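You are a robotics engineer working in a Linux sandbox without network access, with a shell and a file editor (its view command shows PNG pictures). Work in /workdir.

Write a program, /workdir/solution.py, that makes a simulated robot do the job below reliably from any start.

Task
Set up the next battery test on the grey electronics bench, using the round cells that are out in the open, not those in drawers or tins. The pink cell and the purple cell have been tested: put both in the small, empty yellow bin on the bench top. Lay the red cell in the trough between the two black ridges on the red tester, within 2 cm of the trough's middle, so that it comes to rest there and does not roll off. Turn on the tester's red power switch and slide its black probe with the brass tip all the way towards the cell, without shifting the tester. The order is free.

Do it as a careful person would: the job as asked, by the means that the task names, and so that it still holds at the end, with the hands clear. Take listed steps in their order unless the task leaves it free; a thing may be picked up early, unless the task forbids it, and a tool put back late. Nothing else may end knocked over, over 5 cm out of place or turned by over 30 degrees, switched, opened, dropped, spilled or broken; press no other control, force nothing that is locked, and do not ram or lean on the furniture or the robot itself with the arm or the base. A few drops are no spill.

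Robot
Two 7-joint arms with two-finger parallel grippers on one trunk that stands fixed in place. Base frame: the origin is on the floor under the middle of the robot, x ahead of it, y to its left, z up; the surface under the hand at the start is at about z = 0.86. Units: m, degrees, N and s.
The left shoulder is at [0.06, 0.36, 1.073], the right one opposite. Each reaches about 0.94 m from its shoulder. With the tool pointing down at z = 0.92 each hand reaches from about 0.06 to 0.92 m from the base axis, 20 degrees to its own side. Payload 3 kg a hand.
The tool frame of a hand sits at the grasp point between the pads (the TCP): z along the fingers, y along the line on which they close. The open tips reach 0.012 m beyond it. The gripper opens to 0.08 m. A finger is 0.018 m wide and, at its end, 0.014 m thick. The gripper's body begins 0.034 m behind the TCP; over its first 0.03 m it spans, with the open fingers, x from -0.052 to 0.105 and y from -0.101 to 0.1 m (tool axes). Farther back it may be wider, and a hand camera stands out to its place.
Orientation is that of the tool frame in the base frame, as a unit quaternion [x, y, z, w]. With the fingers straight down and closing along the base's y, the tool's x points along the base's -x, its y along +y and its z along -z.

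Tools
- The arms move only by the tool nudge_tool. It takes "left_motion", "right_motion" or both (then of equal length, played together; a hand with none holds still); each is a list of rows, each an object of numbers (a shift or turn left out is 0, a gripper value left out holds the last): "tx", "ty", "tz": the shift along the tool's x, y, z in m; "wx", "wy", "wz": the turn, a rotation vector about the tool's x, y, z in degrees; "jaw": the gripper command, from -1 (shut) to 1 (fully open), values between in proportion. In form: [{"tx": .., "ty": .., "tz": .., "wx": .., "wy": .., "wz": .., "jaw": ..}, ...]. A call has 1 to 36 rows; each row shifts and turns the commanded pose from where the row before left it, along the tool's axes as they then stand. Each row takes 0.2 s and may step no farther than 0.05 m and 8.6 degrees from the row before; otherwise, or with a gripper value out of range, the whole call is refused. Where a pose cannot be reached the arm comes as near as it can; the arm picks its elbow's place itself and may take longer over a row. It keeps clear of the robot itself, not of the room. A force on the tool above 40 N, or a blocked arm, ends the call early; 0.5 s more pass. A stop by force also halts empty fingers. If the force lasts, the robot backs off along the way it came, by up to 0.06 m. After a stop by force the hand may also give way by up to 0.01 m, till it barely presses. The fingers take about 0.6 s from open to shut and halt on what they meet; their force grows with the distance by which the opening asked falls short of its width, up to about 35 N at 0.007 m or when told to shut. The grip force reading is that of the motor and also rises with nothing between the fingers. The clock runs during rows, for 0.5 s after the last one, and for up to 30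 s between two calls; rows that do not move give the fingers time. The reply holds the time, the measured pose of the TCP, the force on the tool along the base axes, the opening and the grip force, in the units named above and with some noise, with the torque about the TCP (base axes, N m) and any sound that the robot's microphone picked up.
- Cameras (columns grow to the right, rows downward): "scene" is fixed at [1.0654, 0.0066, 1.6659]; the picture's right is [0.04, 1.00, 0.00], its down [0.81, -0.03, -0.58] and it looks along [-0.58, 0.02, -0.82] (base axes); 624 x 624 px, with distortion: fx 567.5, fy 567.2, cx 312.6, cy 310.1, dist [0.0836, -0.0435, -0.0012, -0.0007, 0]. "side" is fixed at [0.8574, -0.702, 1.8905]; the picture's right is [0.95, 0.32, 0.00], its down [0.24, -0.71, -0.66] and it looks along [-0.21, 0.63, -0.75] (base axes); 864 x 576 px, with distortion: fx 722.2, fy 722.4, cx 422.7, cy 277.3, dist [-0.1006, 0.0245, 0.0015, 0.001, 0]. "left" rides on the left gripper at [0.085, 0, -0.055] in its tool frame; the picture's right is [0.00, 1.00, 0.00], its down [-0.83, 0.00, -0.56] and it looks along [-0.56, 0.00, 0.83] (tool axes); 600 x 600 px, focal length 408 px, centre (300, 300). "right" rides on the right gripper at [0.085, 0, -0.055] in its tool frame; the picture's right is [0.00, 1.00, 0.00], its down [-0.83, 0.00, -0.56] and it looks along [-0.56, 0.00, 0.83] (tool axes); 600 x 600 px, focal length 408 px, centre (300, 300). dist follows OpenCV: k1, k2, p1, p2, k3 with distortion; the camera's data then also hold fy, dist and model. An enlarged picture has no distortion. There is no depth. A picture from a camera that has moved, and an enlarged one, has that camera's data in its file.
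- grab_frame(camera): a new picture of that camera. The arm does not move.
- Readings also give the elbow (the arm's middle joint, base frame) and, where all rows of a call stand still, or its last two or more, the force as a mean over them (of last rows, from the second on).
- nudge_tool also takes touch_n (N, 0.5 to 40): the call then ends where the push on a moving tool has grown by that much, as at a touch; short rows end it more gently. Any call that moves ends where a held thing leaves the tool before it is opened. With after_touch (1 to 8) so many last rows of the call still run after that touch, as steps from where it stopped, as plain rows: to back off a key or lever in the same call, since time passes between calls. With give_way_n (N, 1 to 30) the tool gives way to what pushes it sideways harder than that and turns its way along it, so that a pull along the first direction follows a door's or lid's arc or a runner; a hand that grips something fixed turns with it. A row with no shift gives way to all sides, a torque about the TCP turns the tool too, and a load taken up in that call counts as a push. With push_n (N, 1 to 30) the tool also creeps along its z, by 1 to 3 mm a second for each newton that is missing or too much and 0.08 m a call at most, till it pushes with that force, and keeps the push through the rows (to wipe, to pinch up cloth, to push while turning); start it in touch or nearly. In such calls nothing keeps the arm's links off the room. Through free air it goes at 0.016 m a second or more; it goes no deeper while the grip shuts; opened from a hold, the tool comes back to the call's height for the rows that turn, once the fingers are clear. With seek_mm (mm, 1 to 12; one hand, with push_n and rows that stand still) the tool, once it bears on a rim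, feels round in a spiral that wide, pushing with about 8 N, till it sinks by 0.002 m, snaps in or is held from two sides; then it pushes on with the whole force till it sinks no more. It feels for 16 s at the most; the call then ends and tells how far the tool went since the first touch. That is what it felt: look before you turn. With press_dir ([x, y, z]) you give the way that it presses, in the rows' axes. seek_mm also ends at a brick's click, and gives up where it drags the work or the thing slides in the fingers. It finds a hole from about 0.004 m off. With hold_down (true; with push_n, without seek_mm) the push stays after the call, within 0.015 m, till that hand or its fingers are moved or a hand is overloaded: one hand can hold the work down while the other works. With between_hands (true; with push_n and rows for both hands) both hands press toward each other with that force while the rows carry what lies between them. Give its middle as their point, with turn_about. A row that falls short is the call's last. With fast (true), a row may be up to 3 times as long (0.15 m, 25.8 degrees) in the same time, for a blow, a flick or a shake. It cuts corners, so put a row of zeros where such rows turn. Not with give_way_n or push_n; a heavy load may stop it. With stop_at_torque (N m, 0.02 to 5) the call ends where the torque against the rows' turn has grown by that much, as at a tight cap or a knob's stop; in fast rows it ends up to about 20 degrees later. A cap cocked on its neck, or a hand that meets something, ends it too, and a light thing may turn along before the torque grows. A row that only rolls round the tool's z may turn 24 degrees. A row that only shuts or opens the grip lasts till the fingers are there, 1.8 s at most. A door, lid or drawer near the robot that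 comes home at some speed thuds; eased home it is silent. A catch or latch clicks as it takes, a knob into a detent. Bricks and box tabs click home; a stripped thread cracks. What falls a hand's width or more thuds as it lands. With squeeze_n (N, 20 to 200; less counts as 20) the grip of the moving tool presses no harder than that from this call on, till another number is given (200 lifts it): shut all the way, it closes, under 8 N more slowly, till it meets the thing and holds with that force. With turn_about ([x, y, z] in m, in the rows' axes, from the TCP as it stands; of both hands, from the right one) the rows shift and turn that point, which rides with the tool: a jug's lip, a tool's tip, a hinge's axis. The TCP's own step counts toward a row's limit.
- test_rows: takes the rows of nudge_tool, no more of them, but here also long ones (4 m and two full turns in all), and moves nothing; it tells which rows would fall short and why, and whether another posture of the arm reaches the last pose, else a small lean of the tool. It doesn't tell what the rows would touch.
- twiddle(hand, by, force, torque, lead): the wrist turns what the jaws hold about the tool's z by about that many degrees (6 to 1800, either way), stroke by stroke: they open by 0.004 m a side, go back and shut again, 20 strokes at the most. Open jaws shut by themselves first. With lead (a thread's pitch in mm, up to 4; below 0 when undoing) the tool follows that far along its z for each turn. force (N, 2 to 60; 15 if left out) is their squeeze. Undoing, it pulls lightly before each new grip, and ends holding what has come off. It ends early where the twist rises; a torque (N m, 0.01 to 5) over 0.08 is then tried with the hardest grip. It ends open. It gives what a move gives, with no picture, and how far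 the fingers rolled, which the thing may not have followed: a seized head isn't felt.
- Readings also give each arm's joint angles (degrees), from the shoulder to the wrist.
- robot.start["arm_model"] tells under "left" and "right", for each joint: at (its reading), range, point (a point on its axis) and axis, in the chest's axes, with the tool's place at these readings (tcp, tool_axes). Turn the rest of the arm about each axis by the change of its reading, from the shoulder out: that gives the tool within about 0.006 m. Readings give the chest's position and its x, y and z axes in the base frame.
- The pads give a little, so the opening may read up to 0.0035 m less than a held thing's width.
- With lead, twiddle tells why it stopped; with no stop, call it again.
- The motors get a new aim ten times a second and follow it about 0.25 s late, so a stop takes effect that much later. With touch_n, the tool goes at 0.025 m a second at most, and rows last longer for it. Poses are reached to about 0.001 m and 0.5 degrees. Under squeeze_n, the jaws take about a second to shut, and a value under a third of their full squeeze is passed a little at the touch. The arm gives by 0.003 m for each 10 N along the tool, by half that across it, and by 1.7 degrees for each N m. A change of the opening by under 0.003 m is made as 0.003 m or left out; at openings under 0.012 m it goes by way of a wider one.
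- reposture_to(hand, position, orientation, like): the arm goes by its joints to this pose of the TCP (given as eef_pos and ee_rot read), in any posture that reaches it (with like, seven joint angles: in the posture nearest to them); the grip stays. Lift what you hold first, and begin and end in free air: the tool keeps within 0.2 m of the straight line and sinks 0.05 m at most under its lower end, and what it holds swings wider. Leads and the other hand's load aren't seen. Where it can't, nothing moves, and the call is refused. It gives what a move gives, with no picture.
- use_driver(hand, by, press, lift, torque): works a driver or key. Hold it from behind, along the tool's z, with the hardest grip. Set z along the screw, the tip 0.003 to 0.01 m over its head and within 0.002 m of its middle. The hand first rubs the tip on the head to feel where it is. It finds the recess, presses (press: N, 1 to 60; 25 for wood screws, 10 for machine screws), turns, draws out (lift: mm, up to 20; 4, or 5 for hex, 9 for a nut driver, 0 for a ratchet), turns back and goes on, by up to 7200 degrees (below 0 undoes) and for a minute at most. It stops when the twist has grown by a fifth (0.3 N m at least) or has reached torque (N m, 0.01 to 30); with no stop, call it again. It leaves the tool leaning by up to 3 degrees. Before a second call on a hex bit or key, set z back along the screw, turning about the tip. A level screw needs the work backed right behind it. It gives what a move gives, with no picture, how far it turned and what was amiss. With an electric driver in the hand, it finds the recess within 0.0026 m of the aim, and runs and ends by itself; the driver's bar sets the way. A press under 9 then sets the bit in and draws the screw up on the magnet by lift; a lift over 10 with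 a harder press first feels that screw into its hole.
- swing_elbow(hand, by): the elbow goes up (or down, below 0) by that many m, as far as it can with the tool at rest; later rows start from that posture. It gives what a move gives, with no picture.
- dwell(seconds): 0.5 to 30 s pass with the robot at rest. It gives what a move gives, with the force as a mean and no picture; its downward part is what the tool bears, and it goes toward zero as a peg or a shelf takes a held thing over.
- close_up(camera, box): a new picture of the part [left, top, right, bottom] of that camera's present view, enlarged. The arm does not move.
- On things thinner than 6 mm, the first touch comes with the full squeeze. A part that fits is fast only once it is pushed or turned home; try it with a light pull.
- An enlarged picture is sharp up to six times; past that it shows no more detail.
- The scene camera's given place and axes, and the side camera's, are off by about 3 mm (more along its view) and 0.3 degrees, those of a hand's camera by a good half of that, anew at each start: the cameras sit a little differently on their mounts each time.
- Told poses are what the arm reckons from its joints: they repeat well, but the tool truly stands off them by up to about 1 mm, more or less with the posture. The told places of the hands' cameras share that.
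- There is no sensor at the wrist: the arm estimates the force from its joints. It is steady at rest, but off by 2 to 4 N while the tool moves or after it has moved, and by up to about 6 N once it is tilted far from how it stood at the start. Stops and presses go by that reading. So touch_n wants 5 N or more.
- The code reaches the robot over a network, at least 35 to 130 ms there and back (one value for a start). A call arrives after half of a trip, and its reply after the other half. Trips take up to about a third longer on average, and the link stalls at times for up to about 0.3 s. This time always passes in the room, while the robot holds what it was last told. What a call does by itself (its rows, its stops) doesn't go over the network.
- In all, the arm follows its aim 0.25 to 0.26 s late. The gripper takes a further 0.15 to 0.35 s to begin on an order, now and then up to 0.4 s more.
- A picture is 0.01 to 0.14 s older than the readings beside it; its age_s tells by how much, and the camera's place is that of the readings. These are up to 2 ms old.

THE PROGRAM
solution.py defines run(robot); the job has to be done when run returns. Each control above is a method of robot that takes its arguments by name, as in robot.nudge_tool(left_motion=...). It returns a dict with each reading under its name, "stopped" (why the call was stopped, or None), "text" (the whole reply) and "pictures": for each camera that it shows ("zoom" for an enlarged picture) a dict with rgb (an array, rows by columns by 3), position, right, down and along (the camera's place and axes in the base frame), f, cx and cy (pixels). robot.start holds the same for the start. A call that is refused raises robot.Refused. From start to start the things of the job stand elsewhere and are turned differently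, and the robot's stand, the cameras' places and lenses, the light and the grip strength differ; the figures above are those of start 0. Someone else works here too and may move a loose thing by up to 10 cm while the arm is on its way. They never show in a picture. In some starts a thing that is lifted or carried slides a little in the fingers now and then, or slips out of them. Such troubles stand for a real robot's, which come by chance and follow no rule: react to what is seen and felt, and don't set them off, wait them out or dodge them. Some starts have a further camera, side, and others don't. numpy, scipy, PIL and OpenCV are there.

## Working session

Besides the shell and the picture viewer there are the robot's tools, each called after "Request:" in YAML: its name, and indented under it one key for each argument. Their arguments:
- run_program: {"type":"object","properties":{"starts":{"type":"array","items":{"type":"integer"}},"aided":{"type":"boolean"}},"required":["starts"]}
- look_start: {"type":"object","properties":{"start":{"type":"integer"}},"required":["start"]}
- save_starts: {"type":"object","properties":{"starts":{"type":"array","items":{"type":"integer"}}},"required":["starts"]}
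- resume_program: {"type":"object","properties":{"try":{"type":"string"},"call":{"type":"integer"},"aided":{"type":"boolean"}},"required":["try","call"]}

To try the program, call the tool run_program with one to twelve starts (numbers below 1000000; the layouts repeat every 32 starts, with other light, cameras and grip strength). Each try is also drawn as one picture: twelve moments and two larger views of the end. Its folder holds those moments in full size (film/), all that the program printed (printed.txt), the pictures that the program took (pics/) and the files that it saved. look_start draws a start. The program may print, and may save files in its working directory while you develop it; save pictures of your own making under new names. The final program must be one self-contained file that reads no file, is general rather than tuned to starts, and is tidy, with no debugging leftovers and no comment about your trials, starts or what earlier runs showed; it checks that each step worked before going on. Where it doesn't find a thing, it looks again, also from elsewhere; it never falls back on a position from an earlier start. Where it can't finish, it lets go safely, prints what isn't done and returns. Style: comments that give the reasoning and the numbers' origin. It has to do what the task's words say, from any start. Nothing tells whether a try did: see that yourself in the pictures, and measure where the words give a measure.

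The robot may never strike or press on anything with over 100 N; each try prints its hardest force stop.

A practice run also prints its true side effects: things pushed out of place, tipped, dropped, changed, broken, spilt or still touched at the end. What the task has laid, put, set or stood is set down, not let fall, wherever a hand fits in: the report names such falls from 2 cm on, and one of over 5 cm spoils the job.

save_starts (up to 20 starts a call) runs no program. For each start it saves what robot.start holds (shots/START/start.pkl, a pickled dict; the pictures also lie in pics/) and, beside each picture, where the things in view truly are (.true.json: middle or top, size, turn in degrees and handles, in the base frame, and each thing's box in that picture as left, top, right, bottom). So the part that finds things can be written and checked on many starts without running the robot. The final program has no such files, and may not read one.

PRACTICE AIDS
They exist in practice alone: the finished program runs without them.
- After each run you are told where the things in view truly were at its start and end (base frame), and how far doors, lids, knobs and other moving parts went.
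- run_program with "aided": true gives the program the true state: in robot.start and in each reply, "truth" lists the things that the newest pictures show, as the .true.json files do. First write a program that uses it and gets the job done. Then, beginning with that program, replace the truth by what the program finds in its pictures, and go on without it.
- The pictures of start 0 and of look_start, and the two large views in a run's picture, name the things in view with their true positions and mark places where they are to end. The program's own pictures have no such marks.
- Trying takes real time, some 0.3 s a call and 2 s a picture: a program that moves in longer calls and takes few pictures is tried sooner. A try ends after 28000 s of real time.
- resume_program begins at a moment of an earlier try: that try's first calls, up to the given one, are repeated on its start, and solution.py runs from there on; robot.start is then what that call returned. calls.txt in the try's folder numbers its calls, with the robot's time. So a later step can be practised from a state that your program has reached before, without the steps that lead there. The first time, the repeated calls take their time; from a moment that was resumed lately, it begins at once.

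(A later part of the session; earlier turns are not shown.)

```bash
cd /workdir && cat src/7_rig.py src/8_job.py
```

```text
# ------------------------------------------------------------- moving and looking
class Rig:
    """The robot, moved to poses of the base frame."""

    def __init__(self, robot):
        self.robot, self.readings = robot, robot.start
        # Rows count from the pose last commanded, not from the one reached.
        self.aims = {side: self.pose(side) for side in SIDES}
        self.mounts = {side: CAMERA for side in SIDES}      # each hand camera's place, tool frame

    def pose(self, side):
        return (np.array(self.readings[side + "_eef_pos"], float),
                Rotation.from_quat(self.readings[side + "_ee_rot"]).as_matrix())

    def opening(self, side):
        return self.readings[side + "_opening"]

    def nudge(self, side, rows, **options):
        """Play rows; returns whether they ran to their end."""
        self.readings = self.robot.nudge_tool(**{side + "_motion": rows}, **options)
        if self.readings["stopped"]:
            self.aims[side] = self.pose(side)
        return not self.readings["stopped"]

    def set_jaw(self, side, opening):
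        return self.nudge(side, [{"jaw": 2 * opening / FULL_OPENING - 1}])

    def line(self, side, position, axes, step=0.035):
        """Poses on the straight way to a pose, turning the way that the last joint allows."""
        start, start_axes = self.aims[side]
        normal = np.cross(start_axes[:, 2], axes[:, 2])
        swing = normal / np.sinc(math.acos(min(start_axes[:, 2] @ axes[:, 2], 1)) / math.pi)
        rest = (Rotation.from_rotvec(swing).as_matrix() @ start_axes).T @ axes
        twist = math.atan2(rest[1, 0], rest[0, 0])
        by_joint = SIDES[side] * math.radians(self.readings[side + "_joint angles"][6]
                                              - posture(side, position, axes)[1])
        twist += 2 * math.pi * round((by_joint - twist) / (2 * math.pi))
        count = 1 + int(max(np.linalg.norm(position - start) / step,
                            math.hypot(np.linalg.norm(swing), twist) / math.radians(8)))
        return [(start + share * (position - start),
                 Rotation.from_rotvec(share * swing).as_matrix() @ start_axes @ turn_z(share * twist))
                for share in np.arange(1, count + 1) / count]

    def follow(self, side, path, opening=None, **options):
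        """Move through poses and come to rest; returns whether nothing stopped the hand."""
        path = path + path[-1:]
        for first in range(0, len(path), 36):
            poses, rows = [self.aims[side]] + path[first:first + 36], []
            for (start, start_axes), (end, end_axes) in zip(poses, poses[1:]):
                turn = np.degrees(Rotation.from_matrix(start_axes.T @ end_axes).as_rotvec())
                steps = np.append((end - start) @ start_axes, turn).tolist()
                rows.append(dict(zip(("tx", "ty", "tz", "wx", "wy", "wz"), steps)))
            if opening is not None:
                rows[0]["jaw"] = 2 * opening / FULL_OPENING - 1
            self.aims[side] = poses[-1]
            if not self.nudge(side, rows, **options):
                return False
        return True

    def shift(self, side, by, step=0.035, **options):
        position, axes = self.aims[side]
        return self.follow(side, self.line(side, position + by, axes, step), **options)

    def on_aim(self, side):
        """Whether the free hand is where it was sent; if not, its aim is taken from where it is."""
        (position, axes), (aim, aim_axes) = self.pose(side), self.aims[side]
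        # Twice what the arm is said to miss a pose by.
        if np.linalg.norm(position - aim) < 0.002 and angle_between(axes, aim_axes) < math.radians(1):
            return True
        self.aims[side] = position, axes
        return False

    def rise(self, side, floor):
        """Go straight up till all of the hand is above the level floor."""
        position, axes = self.aims[side]
        lacking = floor + hang(axes) - position[2]
        return lacking < 0.003 or self.shift(side, lacking * UP, 0.02)

    def travel(self, plan, floor, opening=None):
        """Go to a pose in free air, with all of the hand above the level floor on the way."""
        side = plan.side
        for _ in range(2):
            if not self.rise(side, floor):
                break
            path = [(position + max(floor + hang(axes) - position[2], 0) * UP, axes)
                    for position, axes in self.line(side, plan.position, plan.axes)]
            if not self.follow(side, path, opening):
                break
            if self.on_aim(side):
                return
        else:
            # At a joint's limit the arm may stay a little short, which is no matter in free air.
            if math.dist(self.pose(side)[0], plan.position) < 0.02:
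                return
        raise Trouble(f"the {side} hand didn't get where it was sent: {self.readings['stopped'] or 'out of reach'}")

    def calibrate(self, side, picture):
        """Find how a hand's camera sits on its mount from where it sees the open pads."""
        position, axes = self.pose(side)
        view = View(picture, position + axes @ CAMERA)
        pads = [(PAD + (0, (self.opening(side) - FULL_OPENING) / 2, 0)) * (1, y, 1) for y in (-1, 1)]
        found = fit(view, "dark",
                    lambda error: [(view.project(position + (pad - error) @ axes.T), 1, 80) for pad in pads],
                    np.zeros(3), [0.0012] * 3, (10, 5, 2.5, 1.2))
        # The pads' edges give 0.4 against the grey bench; a mount is off by some 2 mm.
        if found.quality > 0.25 and np.linalg.norm(found.values) < 0.008:
            self.mounts[side] = CAMERA + found.values

    def view(self, camera, picture=None):
        """All that a camera sees, in a new picture unless one is given."""
        picture = picture or self.robot.grab_frame(camera=camera)["pictures"][camera]
        if camera not in SIDES:
            return View(picture)
        # The camera is rigid with the fingers; its told place wanders by a millimetre against them.
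        position, axes = self.pose(camera)
        return View(picture, position + axes @ self.mounts[camera])

    def past_fingers(self, camera, view):
        """What a camera sees of the bench."""
        if camera in SIDES:
            position, axes = self.pose(camera)
            for part in fingers(self.opening(camera), self.opening(camera)):
                view = view.behind(position + part @ axes.T)
        return view

    def look(self, camera, picture=None):
        return self.past_fingers(camera, self.view(camera, picture))


# ---------------------------------------------------------------------- the job
PARKING = np.array([0.45, 0.42, 1.12])      # of the left hand: beside the other's work, out of its pictures
SURVEY_HEIGHT = 0.40                        # of the camera: it shows 0.6 m of bench at 1 mm a pixel
CLOSE_HEIGHT = 0.24                         # the tester then fills half the picture
TOUCH_N = 8                                 # twice the force reading's error in motion
HOLD_SPOT = (-0.008, 0.069, DECK)           # bare deck, just inside the feet, far from the controls
HOLD_N = 28                                 # gives the feet twice the friction that the switch needs
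MOST_TRIES = 5

# A control is pushed with an edge (tool frame) of the shut fingertips. That comes
# down on a spot 4 mm short of the part, and its stroke goes 4 mm past the part's
# end stop, since the arm gives 1 mm for each 2 N. Beyond "home" it counts as done:
# the lever ends at 25 degrees, and the probe meets the cell after 19 mm.
Control = namedtuple("Control", "part edge spot stroke home")
CONTROLS = {
    "switch": Control(LEVER_SWEEP, (0, -FINGER, TIP_Z), (PIVOT[0] - 0.019, PIVOT[1], DECK + 0.014),
                      (0.0265, 0, 0), math.radians(21)),
    "probe": Control(PROBE, (-0.009, 0, 0.009), (PROBE[0], PROBE[1] - PROBE[3] - 0.0055, DECK + 0.024),
                     (0, 0.027, 0), 0.0182),
}


class Job:
    def __init__(self, robot):
        self.rig, self.bench = Rig(robot), Bench()
        self.side = "left"                  # the hand at work
        self.held, self.grip = None, None   # the cell in that hand
        self.parked = set()
        self.blocked = []                   # plans that the hand couldn't carry out
        self.doubted = []                   # places where a close look missed a thing
        self.unset = list(CONTROLS)         # the controls that haven't been seen home
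        self.tries = Counter()

    # ---- getting about
    def detour(self, plan):
        """A cost for changing hands or turning one far, which keeps a plan once it is
        begun, and for doing again what was blocked before."""
        cost = 4 * sum(alike(plan, other.position, other.axes) for other in self.blocked if other.side == plan.side)
        if plan.side != self.side:
            return math.inf if self.held else cost + 1
        position, axes = self.rig.aims[plan.side]
        angle = angle_between(axes, plan.axes)
        return cost + 0.15 * angle + min(3 * angle, 0.3) + min(30 * math.dist(position[:2], plan.position[:2]), 0.2)

    def park(self, side):
        if side not in self.parked:
            plan = Plan(side, PARKING * (1, SIDES[side], 1), attitude(leaning(0), math.pi), None, None)
            self.rig.travel(plan, self.bench.z + HOVER)
            self.parked.add(side)

    def travel(self, plan, alone=True):
        if alone:
            self.park("left" if plan.side == "right" else "right")
        self.side = plan.side
        self.parked.discard(plan.side)
        self.rig.travel(plan, self.bench.z + HOVER, None if self.held else plan.opening)

    def approach(self, target, plan_of, without=()):
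        """Hover over a plan's pose, and plan anew from what is seen there till the plan stands."""
        looked = False
        for _ in range(5):
            relief = Relief(self.bench, without)
            plan = plan_of(relief)
            if plan is None:
                raise Trouble("the hand doesn't fit in")
            hover = relief.hover(plan)
            stands = looked and plan.side == self.side and alike(hover, *self.rig.aims[plan.side])
            self.travel(hover)
            if stands:
                return plan
            view = self.look()
            seen = self.bench.update(view, set(THINGS) - {self.held})
            if target in THINGS and target not in seen:
                self.confirm(view, target)
            looked = True
        raise Trouble(f"the {title(target)} doesn't stay where it is")

    def lower(self, plan):
        """Come down from the hover, slowly enough to stop at a touch."""
        self.rig.follow(plan.side, self.rig.line(plan.side, plan.position, plan.axes, 0.005), touch_n=TOUCH_N)
        if self.rig.readings["stopped"] or math.dist(self.rig.pose(plan.side)[0], plan.position) > 0.004:
            self.blocked.append(plan)
            raise Trouble(f"the hand didn't get down: {self.rig.readings['stopped'] or 'out of reach'}")

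    # ---- looking
    def get_bearings(self):
        """Calibrate the hands' cameras, take the first pictures' word for where to look,
        and check the bench's height."""
        pictures = self.rig.robot.start["pictures"]
        for side in SIDES:
            self.rig.calibrate(side, pictures[side])
        self.bench.things = self.glance(THINGS, pictures)
        view = self.look_down(self.bench.things.get("tester", MIDDLE), CLOSE_HEIGHT)
        if view is not None:
            self.bench.check_height(view)

    def glance(self, names, pictures):
        """Rough poses of things in the pictures of any cameras."""
        rough, seen = Bench(self.bench.z, self.bench.things), set()
        for camera, picture in pictures.items():
            if set(names) - seen:
                seen |= rough.update(self.rig.look(camera, picture), set(names) - seen, share=0.6)
        return {name: pose for name, pose in rough.things.items() if name in seen}

    def look(self):
        """What the working hand's camera sees of the bench; a held cell's grip is measured anew."""
        view, (position, axes) = self.rig.view(self.side), self.rig.pose(self.side)
        if self.held:
            self.check_hold()
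            self.grip = measure_grip(view, position, axes, self.grip)
            view = view.behind(position + cell_points(self.grip) @ axes.T)
        return self.rig.past_fingers(self.side, view)

    def look_down(self, spot, height):
        plan = plan_view(np.array([spot[0], spot[1], self.bench.z]), height, self.detour)
        if plan is None:
            return None
        self.travel(plan)
        return self.look()

    def lookouts(self, missing):
        """Spots to look down on, one after the other, while the set of missing things dwindles."""
        things = self.bench.things
        places = [pose[:2] for pose in things.values()] or [MIDDLE]
        middle = (np.min(places, 0) + np.max(places, 0)) / 2
        yield middle
        yield from (things[name] for name in THINGS if name in missing and name in things)
        if "bin" in things:
            yield things["bin"]     # from aside, its walls hide a part of its floor
        fixed = {camera: None for camera in self.rig.robot.start["pictures"] if camera not in SIDES}
        yield from self.glance(missing, fixed).values()
        for offset in ((0, 0.25), (0, -0.25), (0.18, 0.1), (0.18, -0.1), (-0.15, 0)):
            yield middle + offset

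    def survey(self):
        """Find all things afresh from above, each of them wholly in view, and forget those that aren't."""
        missing, views = set(THINGS) - {self.held}, []
        for spot in self.lookouts(missing):
            view = self.look_down(spot, SURVEY_HEIGHT)
            if view is not None:
                views.append(view)
                missing -= self.bench.update(view, missing)
            if not missing:
                break
        for name in missing:
            self.bench.things.pop(name, None)
        self.bench.chart_clutter(views)

    def confirm(self, view, name):
        """Check that a thing is still in its place. Where a survey has found it
        again after such a doubt, it is the view that is poor."""
        place = self.bench.things[name][:2]
        if not (self.bench.confirms(view, name) or any(math.dist(place, other) < 0.004 for other in self.doubted)):
            self.doubted.append(place)
            raise Trouble(f"the {title(name)} isn't where it was")

    def require(self, *names):
        for name in names:
            if name not in self.bench.things:
                raise Trouble(f"the {title(name)} wasn't found")

    # ---- moving a cell
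    def holding(self):
        # The pads give by about 1 mm, and by 3.5 at the most.
        return abs(self.rig.opening(self.side) - self.grip.width + 0.001) < 0.005

    def check_hold(self):
        if not self.holding():
            raise Trouble("the cell has slipped out of the hand")

    def pick(self, name):
        self.require(name)
        plan = self.approach(name, lambda relief: plan_pick(self.bench, relief, name, self.detour), without=[name])
        self.lower(plan)
        self.rig.set_jaw(plan.side, 0)
        self.grip = plan.grip
        if not self.holding():
            self.rig.set_jaw(plan.side, plan.opening)
            self.blocked.append(plan)
            raise Trouble("the fingers didn't shut on the cell")
        self.held = name
        del self.bench.things[name]

    def place(self, goal):
        plan = self.approach(goal, lambda relief: plan_place(self.bench, relief, goal, self.side, self.grip,
                                                             self.detour)[1])
        self.lower(plan)
        self.check_hold()
        self.let_go()

    def let_go(self):
        self.rig.set_jaw(self.side, self.grip.width + LETTING_GO)
        self.held = None
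        # Along the fingers first, as a tilted one may still be under the cell's flank.
        self.rig.shift(self.side, -0.012 * self.rig.aims[self.side][1][:, 2])

    def move_cell(self, name):
        self.require(GOALS[name])
        if not self.held:
            self.pick(name)
        # From a grip that doesn't suit its goal, the cell is laid in the open to be taken anew.
        suits = plan_place(self.bench, Relief(self.bench), GOALS[name], self.side, self.grip)[1]
        self.place(GOALS[name] if suits else "bench")

    # ---- the tester's controls
    def inspect_tester(self):
        """See from close above where the tester stands and which controls aren't home."""
        view = self.look_down(self.bench.things["tester"], CLOSE_HEIGHT)
        if view is None or "tester" not in self.bench.update(view, THINGS):
            raise Trouble("the tester isn't where it was")
        settings = read_controls(view, self.bench.things["tester"])
        self.unset = [name for name, control in CONTROLS.items() if settings[name] < control.home]

    def plan_push(self, name):
        control = CONTROLS[name]
        return plan_touch(self.bench, "right", control.spot, lambda axes: control.edge, (20, 14, 26), [control.part])

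    def push(self, name):
        plan, hover = self.plan_push(name)
        self.travel(hover, alone=False)
        self.lower(plan)
        stroke = turn_z(self.bench.things["tester"][3]) @ CONTROLS[name].stroke
        # A control that fell short before is stiff: each further try pushes 6 N harder.
        self.rig.shift("right", stroke + 0.003 * self.tries[name] * unit(stroke), 0.002)
        self.tries[name] += 1
        self.rig.shift("right", -(0.005 + 0.003 * self.tries[name]) * unit(stroke))

    def work_controls(self):
        self.require("tester")
        self.inspect_tester()
        if not self.bench.in_place("red"):
            raise Trouble("the probe would bar the trough to the red cell")
        if not self.unset:
            return
        # The right hand watches from over the switch while the left one takes hold.
        self.travel(self.plan_push("switch")[1])
        tips = np.vstack(fingers(0, 0))
        plan, hover = plan_touch(self.bench, "left", HOLD_SPOT, lambda axes: tips[(tips @ axes[2]).argmin()],
                                 (28, 22, 32))
        self.travel(hover, alone=False)
        self.confirm(self.rig.look("right"), "tester")
        self.lower(plan._replace(position=plan.position + 0.002 * UP))
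        try:
            self.rig.nudge("left", [{"tx": 0.0}] * 8, push_n=HOLD_N, hold_down=True,
                           press_dir=(-UP @ plan.axes).tolist())
            if self.rig.readings["left_ft_force"][2] < HOLD_N / 2:
                raise Trouble("the left hand doesn't bear on the tester")
            self.confirm(self.rig.look("right"), "tester")
            for name in self.unset:
                self.push(name)
        finally:
            self.rig.rise("right", self.bench.z + HOVER)
            # To press, the left hand was sent some 25 mm into the tester.
            self.rig.shift("left", 0.06 * UP, 0.015)
            self.rig.on_aim("left")
        self.inspect_tester()

    # ---- all of it
    def undone(self):
        return [name for name in CELLS if not self.bench.in_place(name)] + ["controls"] * bool(self.unset)

    def next_step(self):
        """A held cell comes first and the controls last; a step that failed waits for the others."""
        steps = [self.held] if self.held else self.undone()
        steps = [step for step in steps if self.tries[step] < MOST_TRIES and not (step == "controls" and "red" in steps)]
        return min(steps, key=lambda step: self.tries[step], default=None)

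    def attempt(self, action, *args):
        """Do something; returns whether that went without trouble."""
        try:
            action(*args)
            return True
        except (Trouble, self.rig.robot.Refused) as trouble:
            print(f"{' '.join((action.__name__.replace('_', ' '),) + args)}: {trouble}")
            for side in SIDES:
                self.rig.on_aim(side)
            if self.held and not self.holding():
                self.held = None
            return False

    def work(self):
        """Each step is checked by the survey after it, which also shows what has been moved meanwhile."""
        self.attempt(self.get_bearings)
        while any(self.attempt(self.survey) for _ in range(3)):
            step = self.next_step()
            if step is None:
                return
            self.tries[step] += 1
            if step == "controls":
                self.attempt(self.work_controls)
            else:
                self.attempt(self.move_cell, step)

    def set_down(self):
        """The last resort for a held cell: straight down till it touches."""
        self.rig.shift(self.side, (self.bench.z - self.rig.pose(self.side)[0][2]) * UP, 0.005, touch_n=TOUCH_N)
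        self.let_go()

    def finish(self):
        if self.held and not self.attempt(self.place, "bench") and self.held:
            self.attempt(self.set_down)
        for side in SIDES:
            self.attempt(self.park, side)
        undone = [title(name) for name in CELLS if not self.bench.in_place(name)] + self.unset
        print("Not done: " + ", ".join(undone) if undone else "The test is set up.")


def run(robot):
    job = Job(robot)
    job.work()
    job.finish()
```

```bash
cd /workdir && for s in 12 3 5 18; do echo == $s; grep -E "in hand|KEPT|confirm|RAISE|CONTROLS|^[a-zA-Z]" runs/008_start$s/printed.txt | cut -c1-170; done
```

```text
== 12
     in hand [0.2 0.  3. ] lean -3.8 true [-1.  -0.1  2.4] was [ 0.  -0.   5.5] 0.0 
     confirm bin q0.70 s0.55 d [0.2 0. ] err [-0.2 -0.5] -0.3d
     in hand [-17.5   0.    7.1] lean -8.2 true [-19.    0.1   7.4] was [-15.8   0.    7.5] -8.0 
     confirm bin q0.63 s0.57 d [-0.  -0.4] err [-0.  -0.5] -0.2d
     in hand [2.1 0.  5.6] lean -0.5 true [2.  1.  6.2] was [ 0. -0.  5.] 0.0 
     confirm tester q0.82 s0.60 d [0.1 0.8] err [ 0.2 -0.3] 0.4d
     CONTROLS -24 deg 0.50 mm
     confirm tester q0.78 s0.85 d [0.5 1.6] err [-0.3 -0.6] -0.2d
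     confirm tester q0.76 s0.85 d [1.  1.5] err [-0.3 -0.6] -0.2d
     CONTROLS 22 deg 19.25 mm
The test is set up.
== 3
     in hand [1.1 0.  9.5] lean 0.3 true [ 1.3 -0.1  9.6] was [ 0.  -0.   8.5] 0.0 
     confirm bin q0.88 s0.54 d [0.4 0.8] err [-0.2 -0.5] -0.3d
     in hand [-0.6  0.  10.1] lean -0.3 true [-1.2  0.5  9.4] was [ 0. -0.  5.] 0.0 
     confirm bin q0.87 s0.56 d [ 1.6 -0.9] err [-1.1  0.6] -0.3d
     in hand [1.3 0.  3.7] lean -8.3 true [2.  0.2 3.6] was [ 0.  -0.   5.3] -8.0 
     confirm tester q0.85 s0.47 d [-0.9  1.6] err [ 0.6 -0.8] -0.1d
     CONTROLS -24 deg 0.00 mm
     confirm tester q0.78 s0.85 d [0.9 1.3] err [-0.5  0.6] 0.1d
     confirm tester q0.76 s0.85 d [0.6 1.1] err [-0.5  0.6] 0.1d
     CONTROLS 23 deg 19.00 mm
The test is set up.
== 5
     in hand [0.  0.  8.3] lean -0.4 true [ 1.5 -0.   8.5] was [ 0.  -0.   8.5] 0.0 
     confirm bin q0.72 s0.54 d [0.7 0.8] err [-0.8 -2.1] -0.4d
     in hand [-0.4  0.   5. ] lean -0.5 true [0.3 0.3 5.7] was [ 0.  -0.   5.5] 0.0 
     confirm bin q0.67 s0.57 d [0.2 1. ] err [ 0.1 -1.9] -0.2d
     confirm red q0.88 s0.77 d [-0.6  0.7] err [-0.3  0.6  0. ] -0.2d
     in hand [1.  0.  6.1] lean -0.4 true [ 1.8 -0.3  6.2] was [ 0. -0.  5.] 0.0 
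     confirm tester q0.83 s0.62 d [-1.5  1.2] err [ 0.8 -1.8] 0.2d
     CONTROLS -23 deg 0.50 mm
     confirm tester q0.77 s0.86 d [-0.2  2. ] err [-0.7 -1.3] -0.2d
     confirm tester q0.79 s0.86 d [-0.1  2.2] err [-0.7 -1.3] -0.2d
     CONTROLS 24 deg 19.25 mm
The test is set up.
== 18
     in hand [1.  0.  5.6] lean -0.7 true [1.5 0.3 6.3] was [ 0. -0.  5.] 0.0 
     confirm bin q0.58 s0.54 d [-0.1 -2.3] err [-0.8  1.2] 0.4d
  RAISE the bin isn't where it was
move cell pink: the bin isn't where it was
     in hand [0.2 0.  7.6] lean 0.5 true [1.1 0.3 8.3] was [1.  0.  5.6] -0.7 
     in hand [-0.5  0.   8.2] lean 0.8 true [1.8 0.1 8.2] was [0.2 0.  7.6] 0.5 
     in hand [-0.5  0.   8.2] lean 0.9 true [ 1.6 -0.6  7.9] was [-0.5  0.   8.2] 0.8 
     in hand [-0.6  0.   8.2] lean 0.9 true [ 1.5 -0.5  7.5] was [-0.5  0.   8.2] 0.9 
     in hand [-1.1  0.   9.3] lean 0.9 true [0.4 0.2 9.7] was [-0.6  0.   8.2] 0.9 
     in hand [-1.6  0.  10.4] lean 0.9 true [ 0.1 -0.1 10.2] was [-1.1  0.   9.3] 0.9 
     in hand [-1.5  0.  10.4] lean 0.7 true [-0.1 -0.4 11. ] was [-1.6  0.  10.4] 0.9 
     in hand [-1.8  0.  10.7] lean 0.9 true [ 0.2  0.1 10.3] was [-1.5  0.  10.4] 0.7 
     in hand [-1.6  0.  10.5] lean 0.8 true [ 0.3  0.  10.7] was [-1.8  0.  10.7] 0.9 
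     confirm bin q0.67 s0.53 d [ 0.1 -2.1] err [-1.3  1.2] 0.3d
     in hand [-0.  0.  6.] lean 0.0 true [ 1.3 -0.5  5.9] was [ 0. -0.  5.] 0.0 
     confirm bin q0.59 s0.57 d [ 1.1 -1.3] err [-1.6  0.4] 0.5d
     in hand [-5.9  0.   6.8] lean -8.2 true [-4.5 -0.1  7. ] was [-7.8  0.   7.3] -8.0 
     confirm tester q0.81 s0.46 d [ 1.2 -0.2] err [-1.1  1.1] 0.0d
     CONTROLS -24 deg 0.25 mm
     confirm tester q0.80 s0.87 d [0.8 2. ] err [-0.3 -0.5] -0.3d
     confirm tester q0.79 s0.87 d [0.8 1.9] err [-0.3 -0.5] -0.3d
     CONTROLS 24 deg 19.00 mm
The test is set up.
```

```bash
cd /workdir && grep -n "" runs/008_start12/printed.txt | tail -100 | head -42 | cut -c1-210
```

```text
99:     CONTROLS -24 deg 0.50 mm
100:  #56 t118 r 12r  at [ 0.744  -0.0894  0.9639] e [-0.3  0.5  0.9] 0.3d F[3.6, 3.1, -0.1] op 0.0 j7 -76.5 
101:  #57 t122 l 17r  at [0.8133 0.0388 0.9666] e [-0.2 -0.6  1.1] 0.5d F[0.0, 0.4, -0.9] op 0.0 j7 -92.3 
102:  #58 picture right look/work_controls/attempt/work real 209s
103:     confirm tester q0.78 s0.85 d [0.5 1.6] err [-0.3 -0.6] -0.2d
104:  LOWER left [0.8133 0.0388 0.9096] z [ 0.18 -0.47 -0.86] x [ 0.1   0.88 -0.46] op 0.000 None posture [  0.666 -79.315]
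105:  #59 t125 l 13r {'touch_n': 8} at [0.8133 0.0388 0.9096] e [ 0.3 -0.5  1.7] 0.5d F[0.9, 0.1, 1.5] op 0.0 j7 -94.9 
106:  #60 t127 l 8r {'push_n': 28, 'hold_down': True} at [0.8133 0.0388 0.9096] e [ 0.5 -0.5 -3.2] 0.5d F[-9.9, 2.0, 28.1] op 0.0 j7 -94.9 
107:  #61 picture right look/work_controls/attempt/work real 218s
108:     confirm tester q0.76 s0.85 d [1.  1.5] err [-0.3 -0.6] -0.2d
109:  #62 t129 r 2r  at [ 0.744  -0.0894  0.9639] e [ 0.2 -0.1  0.5] 0.1d F[1.0, 1.9, 0.5] op 0.0 j7 -76.6 
110:  LOWER right [ 0.744  -0.0894  0.9153] z [ 0.    0.34 -0.94] x [-0.   -0.94 -0.34] op 0.000 None posture [  0.625 -73.499]
111:  #63 t132 r 11r {'touch_n': 8} at [ 0.744  -0.0894  0.9153] e [ 0.5 -0.3  0.3] 0.1d F[1.0, 1.3, 4.5] op 0.0 j7 -77.7 
112:  #64 t136 r 15r  at [ 0.7705 -0.0895  0.9153] e [-1.5  0.1  3.7] 0.3d F[-6.6, -0.6, 11.1] op 0.0 j7 -77.2 
113:  #65 t136 r 2r  at [ 0.7625 -0.0895  0.9153] e [-0.1  0.1  0.4] 0.1d F[2.1, 2.6, 1.8] op 0.0 j7 -77.4 
114:  #66 t138 r 4r  at [ 0.7625 -0.0895  0.9639] e [ 0.2 -0.9  0. ] 0.1d F[1.6, 2.0, 1.3] op 0.0 j7 -76.3 
115:  #67 t139 r 4r  at [ 0.8333 -0.1164  0.9633] e [ 0.8 -0.7  0.1] 0.3d F[2.9, 2.4, 1.3] op 0.0 j7 -81.3 
116:  LOWER right [ 0.8333 -0.1164  0.9193] z [ 0.2   0.34 -0.92] x [ 0.07 -0.94 -0.33] op 0.000 None posture [  0.668 -80.206]
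117:  #68 t142 r 10r {'touch_n': 8} at [ 0.8333 -0.1164  0.9193] e [ 0.3 -0.4  0.5] 0.2d F[0.8, 0.8, 2.5] op 0.0 j7 -82.2 
118:  #69 t145 r 15r  at [ 0.8334 -0.0894  0.9193] e [ 1.4 -4.3 -1. ] 0.2d F[2.3, -5.2, 2.7] op 0.0 j7 -79.9 
119:  #70 t146 r 2r  at [ 0.8334 -0.0974  0.9193] e [0.7 0.6 0.3] 0.2d F[3.2, 1.6, 2.2] op 0.0 j7 -80.5 
120:  #71 t148 r 4r  at [ 0.8334 -0.0974  0.9633] e [ 0.4 -0.2 -0.3] 0.2d F[2.6, 2.6, 2.3] op 0.0 j7 -79.5 
121:  #72 t149 l 5r  at [0.8133 0.0388 0.9696] e [ -0.   -0.6 -22.9] 0.2d F[-0.6, 0.7, -2.0] op 0.0 j7 -92.5 
122:  #73 t150 l 2r  at [0.8133 0.0382 0.9666] e [ 0.1 -0.3  0.4] 0.0d F[-0.1, 0.3, -1.3] op 0.0 j7 -91.4 
123:  #74 t154 l 17r  at [0.45 0.42 1.12] e [-0.5 -0.3 -1.2] 0.4d F[-0.2, -0.9, -1.3] op 0.0 j7 -2.0 
124:  #75 t158 r 11r  at [0.7546 0.0013 1.0068] e [-0.3  0.  -0.4] 0.2d F[0.8, 1.5, 0.1] op 0.0798 j7 -95.6 
125:  #76 picture right look/look_down/inspect_tester/work_controls real 279s
126:     tester [ 0.8098 -0.0303  0.86  ] -0 q0.88 s1.00 err [-0.2 -0.3] -0.2d
127:     red [ 0.8341 -0.0191  0.899 ] 90 q0.87 s1.00 err [0.1 0.9 0. ] 0.2d
128:     CONTROLS 22 deg 19.25 mm
129:  #77 t161 r 7r  at [ 0.6512 -0.0198  1.1668] e [-0.8  0.5  0.5] 0.3d F[1.9, 4.7, -0.1] op 0.0798 j7 -98.5 
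130:  #78 picture right look/look_down/survey/attempt real 285s
131:     bin [ 0.6348 -0.097   0.86  ] 92 q0.90 s1.00 err [-1.2  0. ] -0.3d
132:     tester [ 0.8094 -0.0297  0.86  ] 0 q0.86 s1.00 err [-0.6  0.3] 0.2d
133:     pink [ 0.6057 -0.1005  0.873 ] 91 q0.88 s1.00 err [-1.3  0.5  0. ] -0.7d
134:     purple [ 0.6622 -0.0953  0.873 ] 92 q0.81 s1.00 err [-1.8  0.7  0. ] 0.5d
135:     red [ 0.8329 -0.0199  0.899 ] 90 q0.89 s1.00 err [-1.1  0.1  0. ] -0.0d
136:  #79 t168 r 21r  at [ 0.45 -0.42  1.12] e [-0.5  0.  -0.1] 0.3d F[1.9, 3.1, 1.6] op 0.0798 j7 -3.9 
137:The test is set up.
138:
139:
140:
```

```bash
cd /workdir && head -90 runs/008_start18/printed.txt | cut -c1-200
```

```text
     bin [ 0.6178 -0.0881  0.86  ] 244 q0.83 s1.00 err [-4.2  0.9] 0.3d
     tester [ 0.8573 -0.0301  0.86  ] 0 q0.85 s1.00 
     pink [0.7434 0.0475 0.869 ] 117 q0.82 s1.00 err [-1.6 -0.5  0. ] 1.0d
     purple [0.5908 0.1449 0.869 ] 134 q0.82 s1.00 err [-2.2 -0.1  0. ] -0.3d
     red [0.6067 0.0545 0.869 ] 91 q0.87 s1.00 err [-3.3  4.5  0. ] 1.1d
  #1 t4 r 7r  at [ 0.45 -0.42  1.12] e [ 0.2  0.5 -0.3] 0.2d F[-1.3, -0.9, 1.2] op 0.0799 j7 -5.7 
  #2 t10 l 24r  at [ 0.7937 -0.0301  1.0068] e [ 0.3  0.9 -0.4] 0.3d F[-2.6, 0.6, -1.5] op 0.0799 j7 -125.8 
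  #3 picture left look/look_down/get_bearings/attempt real 17s
  #4 t12 l 8r  at [0.6445 0.0284 1.1668] e [0.1 1.1 0.3] 0.1d F[-0.9, 0.8, -1.0] op 0.0799 j7 -129.4 
  #5 picture left look/look_down/survey/attempt real 21s
     tester [ 0.8597 -0.0285  0.86  ] 0 q0.86 s1.00 
     pink [0.7453 0.0491 0.869 ] 116 q0.90 s1.00 err [0.3 1.1 0. ] 0.1d
     purple [0.5936 0.1446 0.869 ] 134 q0.87 s0.99 err [ 0.6 -0.4  0. ] 0.2d
     red [0.6094 0.0524 0.869 ] 90 q0.90 s1.00 err [-0.6  2.4  0. ] 0.2d
  #6 t16 l 6r  at [ 0.5382 -0.0881  1.1668] e [-0.4  0.3 -0.1] 0.1d F[-1.6, 1.8, -2.0] op 0.0799 j7 -112.5 
  #7 picture left look/look_down/survey/attempt real 28s
     bin [ 0.6212 -0.0878  0.86  ] 244 q0.91 s1.00 err [-0.8  1.2] 0.4d
  #8 t20 l 17r  at [0.7453 0.0491 0.953 ] e [-0.2  0.6 -0.2] 0.3d F[-1.6, 0.6, 0.7] op 0.0356 j7 -35.8 
  #9 picture left look/approach/pick/move_cell real 35s
     pink [0.7461 0.0455 0.869 ] 116 q0.81 s1.00 err [ 1.1 -2.5  0. ] 0.2d
  #10 t23 l 2r  at [0.7461 0.0455 0.953 ] e [-0.3  0.8  0.4] 0.1d F[-2.6, 1.7, -0.3] op 0.0356 j7 -35.7 
  LOWER left [0.7461 0.0455 0.874 ] z [ 0.  0. -1.] x [-0.44  0.9   0.  ] op 0.036 grip [ 0. -0.  5.] lean 0 w 0.018 posture [  0.667 -39.142]
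  #11 t27 l 17r {'touch_n': 8} at [0.7461 0.0455 0.874 ] e [-0.4  0.3  1.2] 0.1d F[-0.9, 0.4, -0.8] op 0.0356 j7 -35.2 
  #12 t28 l 1r  at [0.7461 0.0455 0.874 ] e [0.6 1.1 1.2] 0.1d F[-1.2, 0.0, -1.0] op 0.0173 j7 -35.3 
  #13 t30 l 5r  at [0.7461 0.0455 0.953 ] e [-0.1  0.9  1.1] 0.1d F[-3.1, -0.2, -2.8] op 0.0173 j7 -35.7 
  #14 t32 l 8r  at [ 0.5959 -0.0758  0.953 ] e [0.2 0.6 1.3] 0.3d F[-0.7, -0.4, -0.4] op 0.0173 j7 -68.2 
  #15 picture left look/approach/place/move_cell real 54s
     in hand [1.  0.  5.6] lean -0.7 true [1.5 0.3 6.3] was [ 0. -0.  5.] 0.0 
     confirm bin q0.58 s0.54 d [-0.1 -2.3] err [-0.8  1.2] 0.4d
  RAISE the bin isn't where it was
move cell pink: the bin isn't where it was
  #16 t36 l 8r  at [ 0.6577 -0.0114  1.1668] e [0.3 0.9 1.5] 0.4d F[-1.1, -0.9, 0.2] op 0.0173 j7 -96.2 
  #17 picture left look/look_down/survey/attempt real 64s
     in hand [0.2 0.  7.6] lean 0.5 true [1.1 0.3 8.3] was [1.  0.  5.6] -0.7 
     tester [ 0.8589 -0.0294  0.86  ] 0 q0.87 s1.00 err [-1.1  0.6] 0.0d
     purple [0.592  0.1452 0.869 ] 134 q0.88 s1.00 err [-1.   0.2  0. ] 0.3d
     red [0.6084 0.0519 0.869 ] 90 q0.90 s1.00 err [-1.6  1.9  0. ] -0.1d
  #18 t40 l 6r  at [ 0.5522 -0.1277  1.1668] e [0.5 0.7 1. ] 0.5d F[-0.7, -0.4, -1.3] op 0.0173 j7 -84.9 
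  #19 picture left look/look_down/survey/attempt real 73s
     in hand [-0.5  0.   8.2] lean 0.8 true [1.8 0.1 8.2] was [0.2 0.  7.6] 0.5 
  #20 t42 l 2r  at [ 0.5522 -0.1277  1.1668] e [0.1 0.3 0.9] 0.5d F[-0.7, -0.7, -1.3] op 0.0173 j7 -84.9 
  #21 picture left look/look_down/survey/attempt real 77s
     in hand [-0.5  0.   8.2] lean 0.9 true [ 1.6 -0.6  7.9] was [-0.5  0.   8.2] 0.8 
  #22 picture scene look/glance/lookouts/survey real 81s
     bin [ 0.6179 -0.0881  0.86  ] 64 q0.83 s1.00 err [-4.1  0.9] 0.5d
  #23 t44 l 2r  at [ 0.5489 -0.1279  1.1668] e [0.7 0.8 0.6] 0.5d F[-0.1, -0.8, -1.2] op 0.0173 j7 -84.7 
  #24 picture left look/look_down/survey/attempt real 84s
     in hand [-0.6  0.   8.2] lean 0.9 true [ 1.5 -0.5  7.5] was [-0.5  0.   8.2] 0.9 
  #25 t48 l 12r  at [0.6577 0.2386 1.1668] e [-0.8  0.7  1. ] 0.2d F[-1.7, 0.5, -2.2] op 0.0169 j7 -115.0 
  #26 picture left look/look_down/survey/attempt real 94s
     in hand [-1.1  0.   9.3] lean 0.9 true [0.4 0.2 9.7] was [-0.6  0.   8.2] 0.9 
  #27 t53 l 14r  at [ 0.6497 -0.201   1.1668] e [0.6 0.4 0.6] 0.3d F[-1.2, 0.9, -3.7] op 0.0169 j7 -133.1 
  #28 picture left look/look_down/survey/attempt real 103s
     in hand [-1.6  0.  10.4] lean 0.9 true [ 0.1 -0.1 10.2] was [-1.1  0.   9.3] 0.9 
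  #29 t57 l 12r  at [0.8297 0.1078 1.1668] e [-0.5  1.3  0.3] 0.3d F[-1.1, -0.3, -1.5] op 0.0169 j7 -130.2 
  #30 picture left look/look_down/survey/attempt real 112s
     in hand [-1.5  0.  10.4] lean 0.7 true [-0.1 -0.4 11. ] was [-1.6  0.  10.4] 0.9 
  #31 t60 l 11r  at [0.4997 0.0078 1.1668] e [-0.5 -0.2  0.6] 0.2d F[-1.8, 0.1, -1.4] op 0.0169 j7 -103.8 
  #32 picture left look/look_down/survey/attempt real 120s
     in hand [-1.8  0.  10.7] lean 0.9 true [ 0.2  0.1 10.3] was [-1.5  0.  10.4] 0.7 
     bin [ 0.6207 -0.0878  0.86  ] 244 q0.85 s1.00 err [-1.3  1.2] 0.3d
  #33 t64 l 9r  at [ 0.5961 -0.0742  0.9536] e [-0.3 -0.2  0.1] 0.4d F[-1.8, 0.7, -1.3] op 0.0169 j7 -69.6 
  #34 picture left look/approach/place/move_cell real 128s
     in hand [-1.6  0.  10.5] lean 0.8 true [ 0.3  0.  10.7] was [-1.8  0.  10.7] 0.9 
     confirm bin q0.67 s0.53 d [ 0.1 -2.1] err [-1.3  1.2] 0.3d
  #35 t67 l 2r  at [ 0.5961 -0.0744  0.9535] e [-0.2 -0.   0.5] 0.4d F[-1.5, 0.4, -1.0] op 0.0169 j7 -69.6 
  LOWER left [ 0.5961 -0.0744  0.8878] z [ 0.01  0.01 -1.  ] x [0.43 0.9  0.01] op 0.027 grip [-1.5805  0.     10.4898] lean 1 w 0.018 posture [  0.603 -76.466]
  #36 t71 l 15r {'touch_n': 8} at [ 0.5961 -0.0744  0.8878] e [ 0.2 -0.7 -0.1] 0.4d F[-0.8, -1.1, -0.2] op 0.0169 j7 -68.4 
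  #37 t72 l 1r  at [ 0.5961 -0.0744  0.8878] e [-0.1 -0.5  1. ] 0.4d F[-0.9, -1.3, 0.5] op 0.027 j7 -68.4 
  #38 t73 l 2r  at [ 0.596  -0.0745  0.8998] e [ 0.2 -0.8  0.7] 0.4d F[-1.0, -1.9, -1.1] op 0.027 j7 -68.6 
  #39 t74 l 4r  at [ 0.596  -0.0745  0.9535] e [-0.1 -0.2  0.1] 0.4d F[-1.0, -1.3, -0.6] op 0.027 j7 -69.5 
  #40 t76 l 8r  at [ 0.6565 -0.0111  1.1668] e [-0.2 -0.4  0.7] 0.2d F[-1.6, 0.3, 0.8] op 0.0796 j7 -97.1 
  #41 picture left look/look_down/survey/attempt real 149s
     bin [ 0.6204 -0.0886  0.86  ] 244 q0.74 s0.94 err [-1.6  0.4] 0.5d
     tester [ 0.8591 -0.029   0.86  ] 0 q0.87 s1.00 err [-0.9  1. ] 0.0d
     pink [ 0.594  -0.0757  0.873 ] 65 q0.85 s1.00 err [-2.  -0.7  0. ] -0.2d
     purple [0.5923 0.1456 0.869 ] 134 q0.88 s1.00 err [-0.7  0.6  0. ] 0.3d
     red [0.6084 0.0522 0.869 ] 90 q0.90 s1.00 err [-1.6  2.2  0. ] 0.2d
  #42 t82 l 15r  at [0.5923 0.1456 0.953 ] e [-1.1 -0.7 -0.2] 0.3d F[-1.4, -0.7, -1.0] op 0.0364 j7 -22.2 
  #43 picture left look/approach/pick/move_cell real 158s
     purple [0.5938 0.1432 0.869 ] 134 q0.84 s1.00 err [ 0.8 -1.8  0. ] -0.3d
  #44 t84 l 2r  at [0.5938 0.1432 0.953 ] e [-1.  -0.4  0.1] 0.3d F[-0.7, -0.1, -0.9] op 0.0364 j7 -22.6 
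  LOWER left [0.5938 0.1432 0.874 ] z [ 0.  0. -1.] x [-0.69  0.72  0.  ] op 0.036 grip [ 0. -0.  5.] lean 0 w 0.018 posture [  0.488 -24.228]
  #45 t88 l 17r {'touch_n': 8} at [0.5938 0.1432 0.874 ] e [-0.8 -0.6  0.6] 0.3d F[-1.1, 0.1, 0.1] op 0.0364 j7 -21.6 
  #46 t90 l 1r  at [0.5938 0.1432 0.874 ] e [-0.9 -0.6  0.7] 0.3d F[-1.3, 0.2, 0.5] op 0.0173 j7 -21.6 
  #47 t91 l 5r  at [0.5938 0.1432 0.953 ] e [-1.  -0.6  0.5] 0.4d F[-1.0, 0.8, -1.2] op 0.0173 j7 -22.5 
  #48 t94 l 10r  at [ 0.6457 -0.1007  0.953 ] e [ 0.2 -0.6  0.9] 0.5d F[-1.1, 0.1, -0.8] op 0.0173 j7 -71.2 
  #49 picture left look/approach/place/move_cell real 177s
     in hand [-0.  0.  6.] lean 0.0 true [ 1.3 -0.5  5.9] was [ 0. -0.  5.] 0.0 
     confirm bin q0.59 s0.57 d [ 1.1 -1.3] err [-1.6  0.4] 0.5d
```

```bash
cd /workdir && cat dev/t_over.py dev/t_tiles.py dev/load.py dev/t_q.py; ls runs/008_start18 runs/008_start18/pics | head -60
```

```text
exec(open('/workdir/dev/load.py').read())
# usage: name colour run:n ...
name,colour=sys.argv[1:3]; tiles=[]
for a in sys.argv[3:]:
    run,n=a.split(':'); things={}
    for e in logs(run):
        things.update(e['things'])
        if e['n']==int(n): break
    v=view_of(e); b=Bench(things=things); b.update(v,THINGS); f=b.refine(v,name,b.things[name])
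    im=e['picture']['rgb'].copy(); m=v.mask(colour)>0; im[m]=im[m]*0.6+np.array([0,0,100]); im[v.clear==0]//=2
    polys=[v.hull(to_base(f.values,p)) for p,s,c in OUTLINES[name]] if name in OUTLINES else [cell_outline(v,f.values[:3],turn_z(f.values[3])[:,0],False)[0][0]]
    for p in polys: cv2.polylines(im,[(np.clip(p,-2000,2000)*16).astype(np.int32)],True,(0,255,0),1,cv2.LINE_AA,4)
    cv2.putText(im,f"{a} q{f.quality:.2f} s{f.seen:.2f}",(2,14),0,0.5,(255,255,0),1); tiles.append(im)
while len(tiles)%3: tiles.append(np.zeros_like(tiles[0]))
cv2.imwrite('/tmp/a.png',np.vstack([np.hstack(tiles[i:i+3]) for i in range(0,len(tiles),3)])[:,:,::-1])
exec(open('/workdir/dev/load.py').read())
# usage: out cols pattern runs...
import re
out,cols,pat=sys.argv[1],int(sys.argv[2]),sys.argv[3]
tiles=[]
for run in sys.argv[4:]:
    for e in logs(run):
        if re.search(pat,e['why']) and e['camera'] in SIDES:
            im=np.ascontiguousarray(e['picture']['rgb'])
            cv2.putText(im,f"{run} #{e['n']} {e['why']}",(2,14),0,0.5,(255,255,0),1)
            tiles.append(im)
while len(tiles)%cols: tiles.append(np.zeros_like(tiles[0]))
M=np.vstack([np.hstack(tiles[i:i+cols]) for i in range(0,len(tiles),cols)])
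cv2.imwrite(out,M[:,:,::-1]); print(M.shape)
import sys,time,glob; sys.path.insert(0,'/workdir/dev')
exec(''.join(open(f).read() for f in sorted(glob.glob('/workdir/src/*.py'))))
np.set_printoptions(precision=4,suppress=True,linewidth=200)
import pickle
def logs(run):
    L=pickle.load(open(f'/workdir/runs/{run}/log.pkl','rb'))
    for e in L: e['picture']['rgb']=cv2.imdecode(e['picture']['rgb'],1)
    return L
def rig_of(e):
    r=Rig.__new__(Rig); r.readings=e['readings']; r.mounts=e['mounts']; return r
def view_of(e): return rig_of(e).look(e['camera'],e['picture'])
# quality of right and wrong fits, on run logs
exec(open('/workdir/dev/load.py').read())
def tpose(e,name,pose):
    key={"bin":("bin",),"tester":("cell tester",)}.get(name,("lithium cell",))
    ts=[t for t in e['truth'] or [] if t['name'] in key]
    if not ts: return None
    t=min(ts,key=lambda t:np.linalg.norm(np.array(t.get("centre",t.get("top")))[:2]-pose[:2]))
    return np.array(t.get("centre",t.get("top")))[:2],math.radians(t.get('yaw',0))
out=[]
rng=np.random.default_rng(1)
for run in sys.argv[2:]:
    things={}
    for e in logs(run):
        h=e['camera']
        if h not in SIDES or 'push' in e['why']: continue
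        v=view_of(e); things.update(e['things']); r=rig_of(e)
        if e['held']:
            p,R=r.pose(h); g=measure_grip(r.view(h,e['picture']),p,R,Grip(*e['held'][1])); v=v.behind(p+cell_points(g)@R.T); things.pop(e['held'][0],None)
        b=Bench(things=things); kind='top' if 'look_down' in e['why'] else 'hover'
        if kind=='top': b.update(v,set(THINGS)-{e['held'] and e['held'][0]},0.9); things.update(b.things)
        for n,pose in b.things.items():
            t=tpose(e,n,pose)
            if t is None or math.dist(t[0],pose[:2])>0.01: continue
            sup=b.support(pose[:3]) if n in CELLS else ''
            f=b.refine(v,n,pose); d=(f.values[:2]-t[0])*1000
            if n in CELLS: d=d@turn_z(pose[3])[:2,:2]
            if f.seen>0.4: out.append((kind,n,sup,'right',f.quality,f.seen,d,run,e['n']))
            for g in b.guesses(v,n):
                f=b.refine(v,n,g)
                wrong=math.dist(f.values[:2],t[0])>0.008 or abs(math.sin(f.values[3]-pose[3]))>0.2 or (n=='tester' and math.cos(f.values[3]-pose[3])<0)
                if wrong and f.seen>0.7: out.append((kind,n,sup,'wrongguess',f.quality,f.seen,(f.values[:2]-t[0])*1000,run,e['n']))
            for k in range(4):
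                a=pose[3]+k*math.pi/2; q=pose+np.array([math.cos(a),math.sin(a),0,0])*rng.uniform(0.015,0.05)
                f=b.refine(v,n,q)
                if f.seen>0.4 and math.dist(f.values[:2],q[:2])<0.006: out.append((kind,n,sup,'moved',f.quality,f.seen,(f.values[:2]-t[0])*1000,run,e['n']))
pickle.dump(out,open(sys.argv[1],'wb'))
runs/008_start18:
calls.txt
film
film.png
log.pkl
pics
printed.txt
solution.py

runs/008_start18/pics:
000_left.json
000_left.png
000_right.json
000_right.png
000_scene.json
000_scene.png
000_side.json
000_side.png
004_left.json
004_left.png
006_left.json
006_left.png
009_left.json
009_left.png
011_left.json
011_left.png
019_left.json
019_left.png
022_left.json
022_left.png
024_left.json
024_left.png
027_left.json
027_left.png
028_scene.json
028_scene.png
030_left.json
030_left.png
033_left.json
033_left.png
035_left.json
035_left.png
038_left.json
038_left.png
040_left.json
040_left.png
043_left.json
043_left.png
052_left.json
052_left.png
055_left.json
055_left.png
063_left.json
063_left.png
072_left.json
072_left.png
077_right.json
077_right.png
085_right.json
085_right.png
```

```bash
cd /workdir && python3 dev/t_over.py bin bin 008_start18:15 008_start18:17 008_start18:19 008_start18:32 008_start18:49 008_start18:7
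```

```text
(no output)
```

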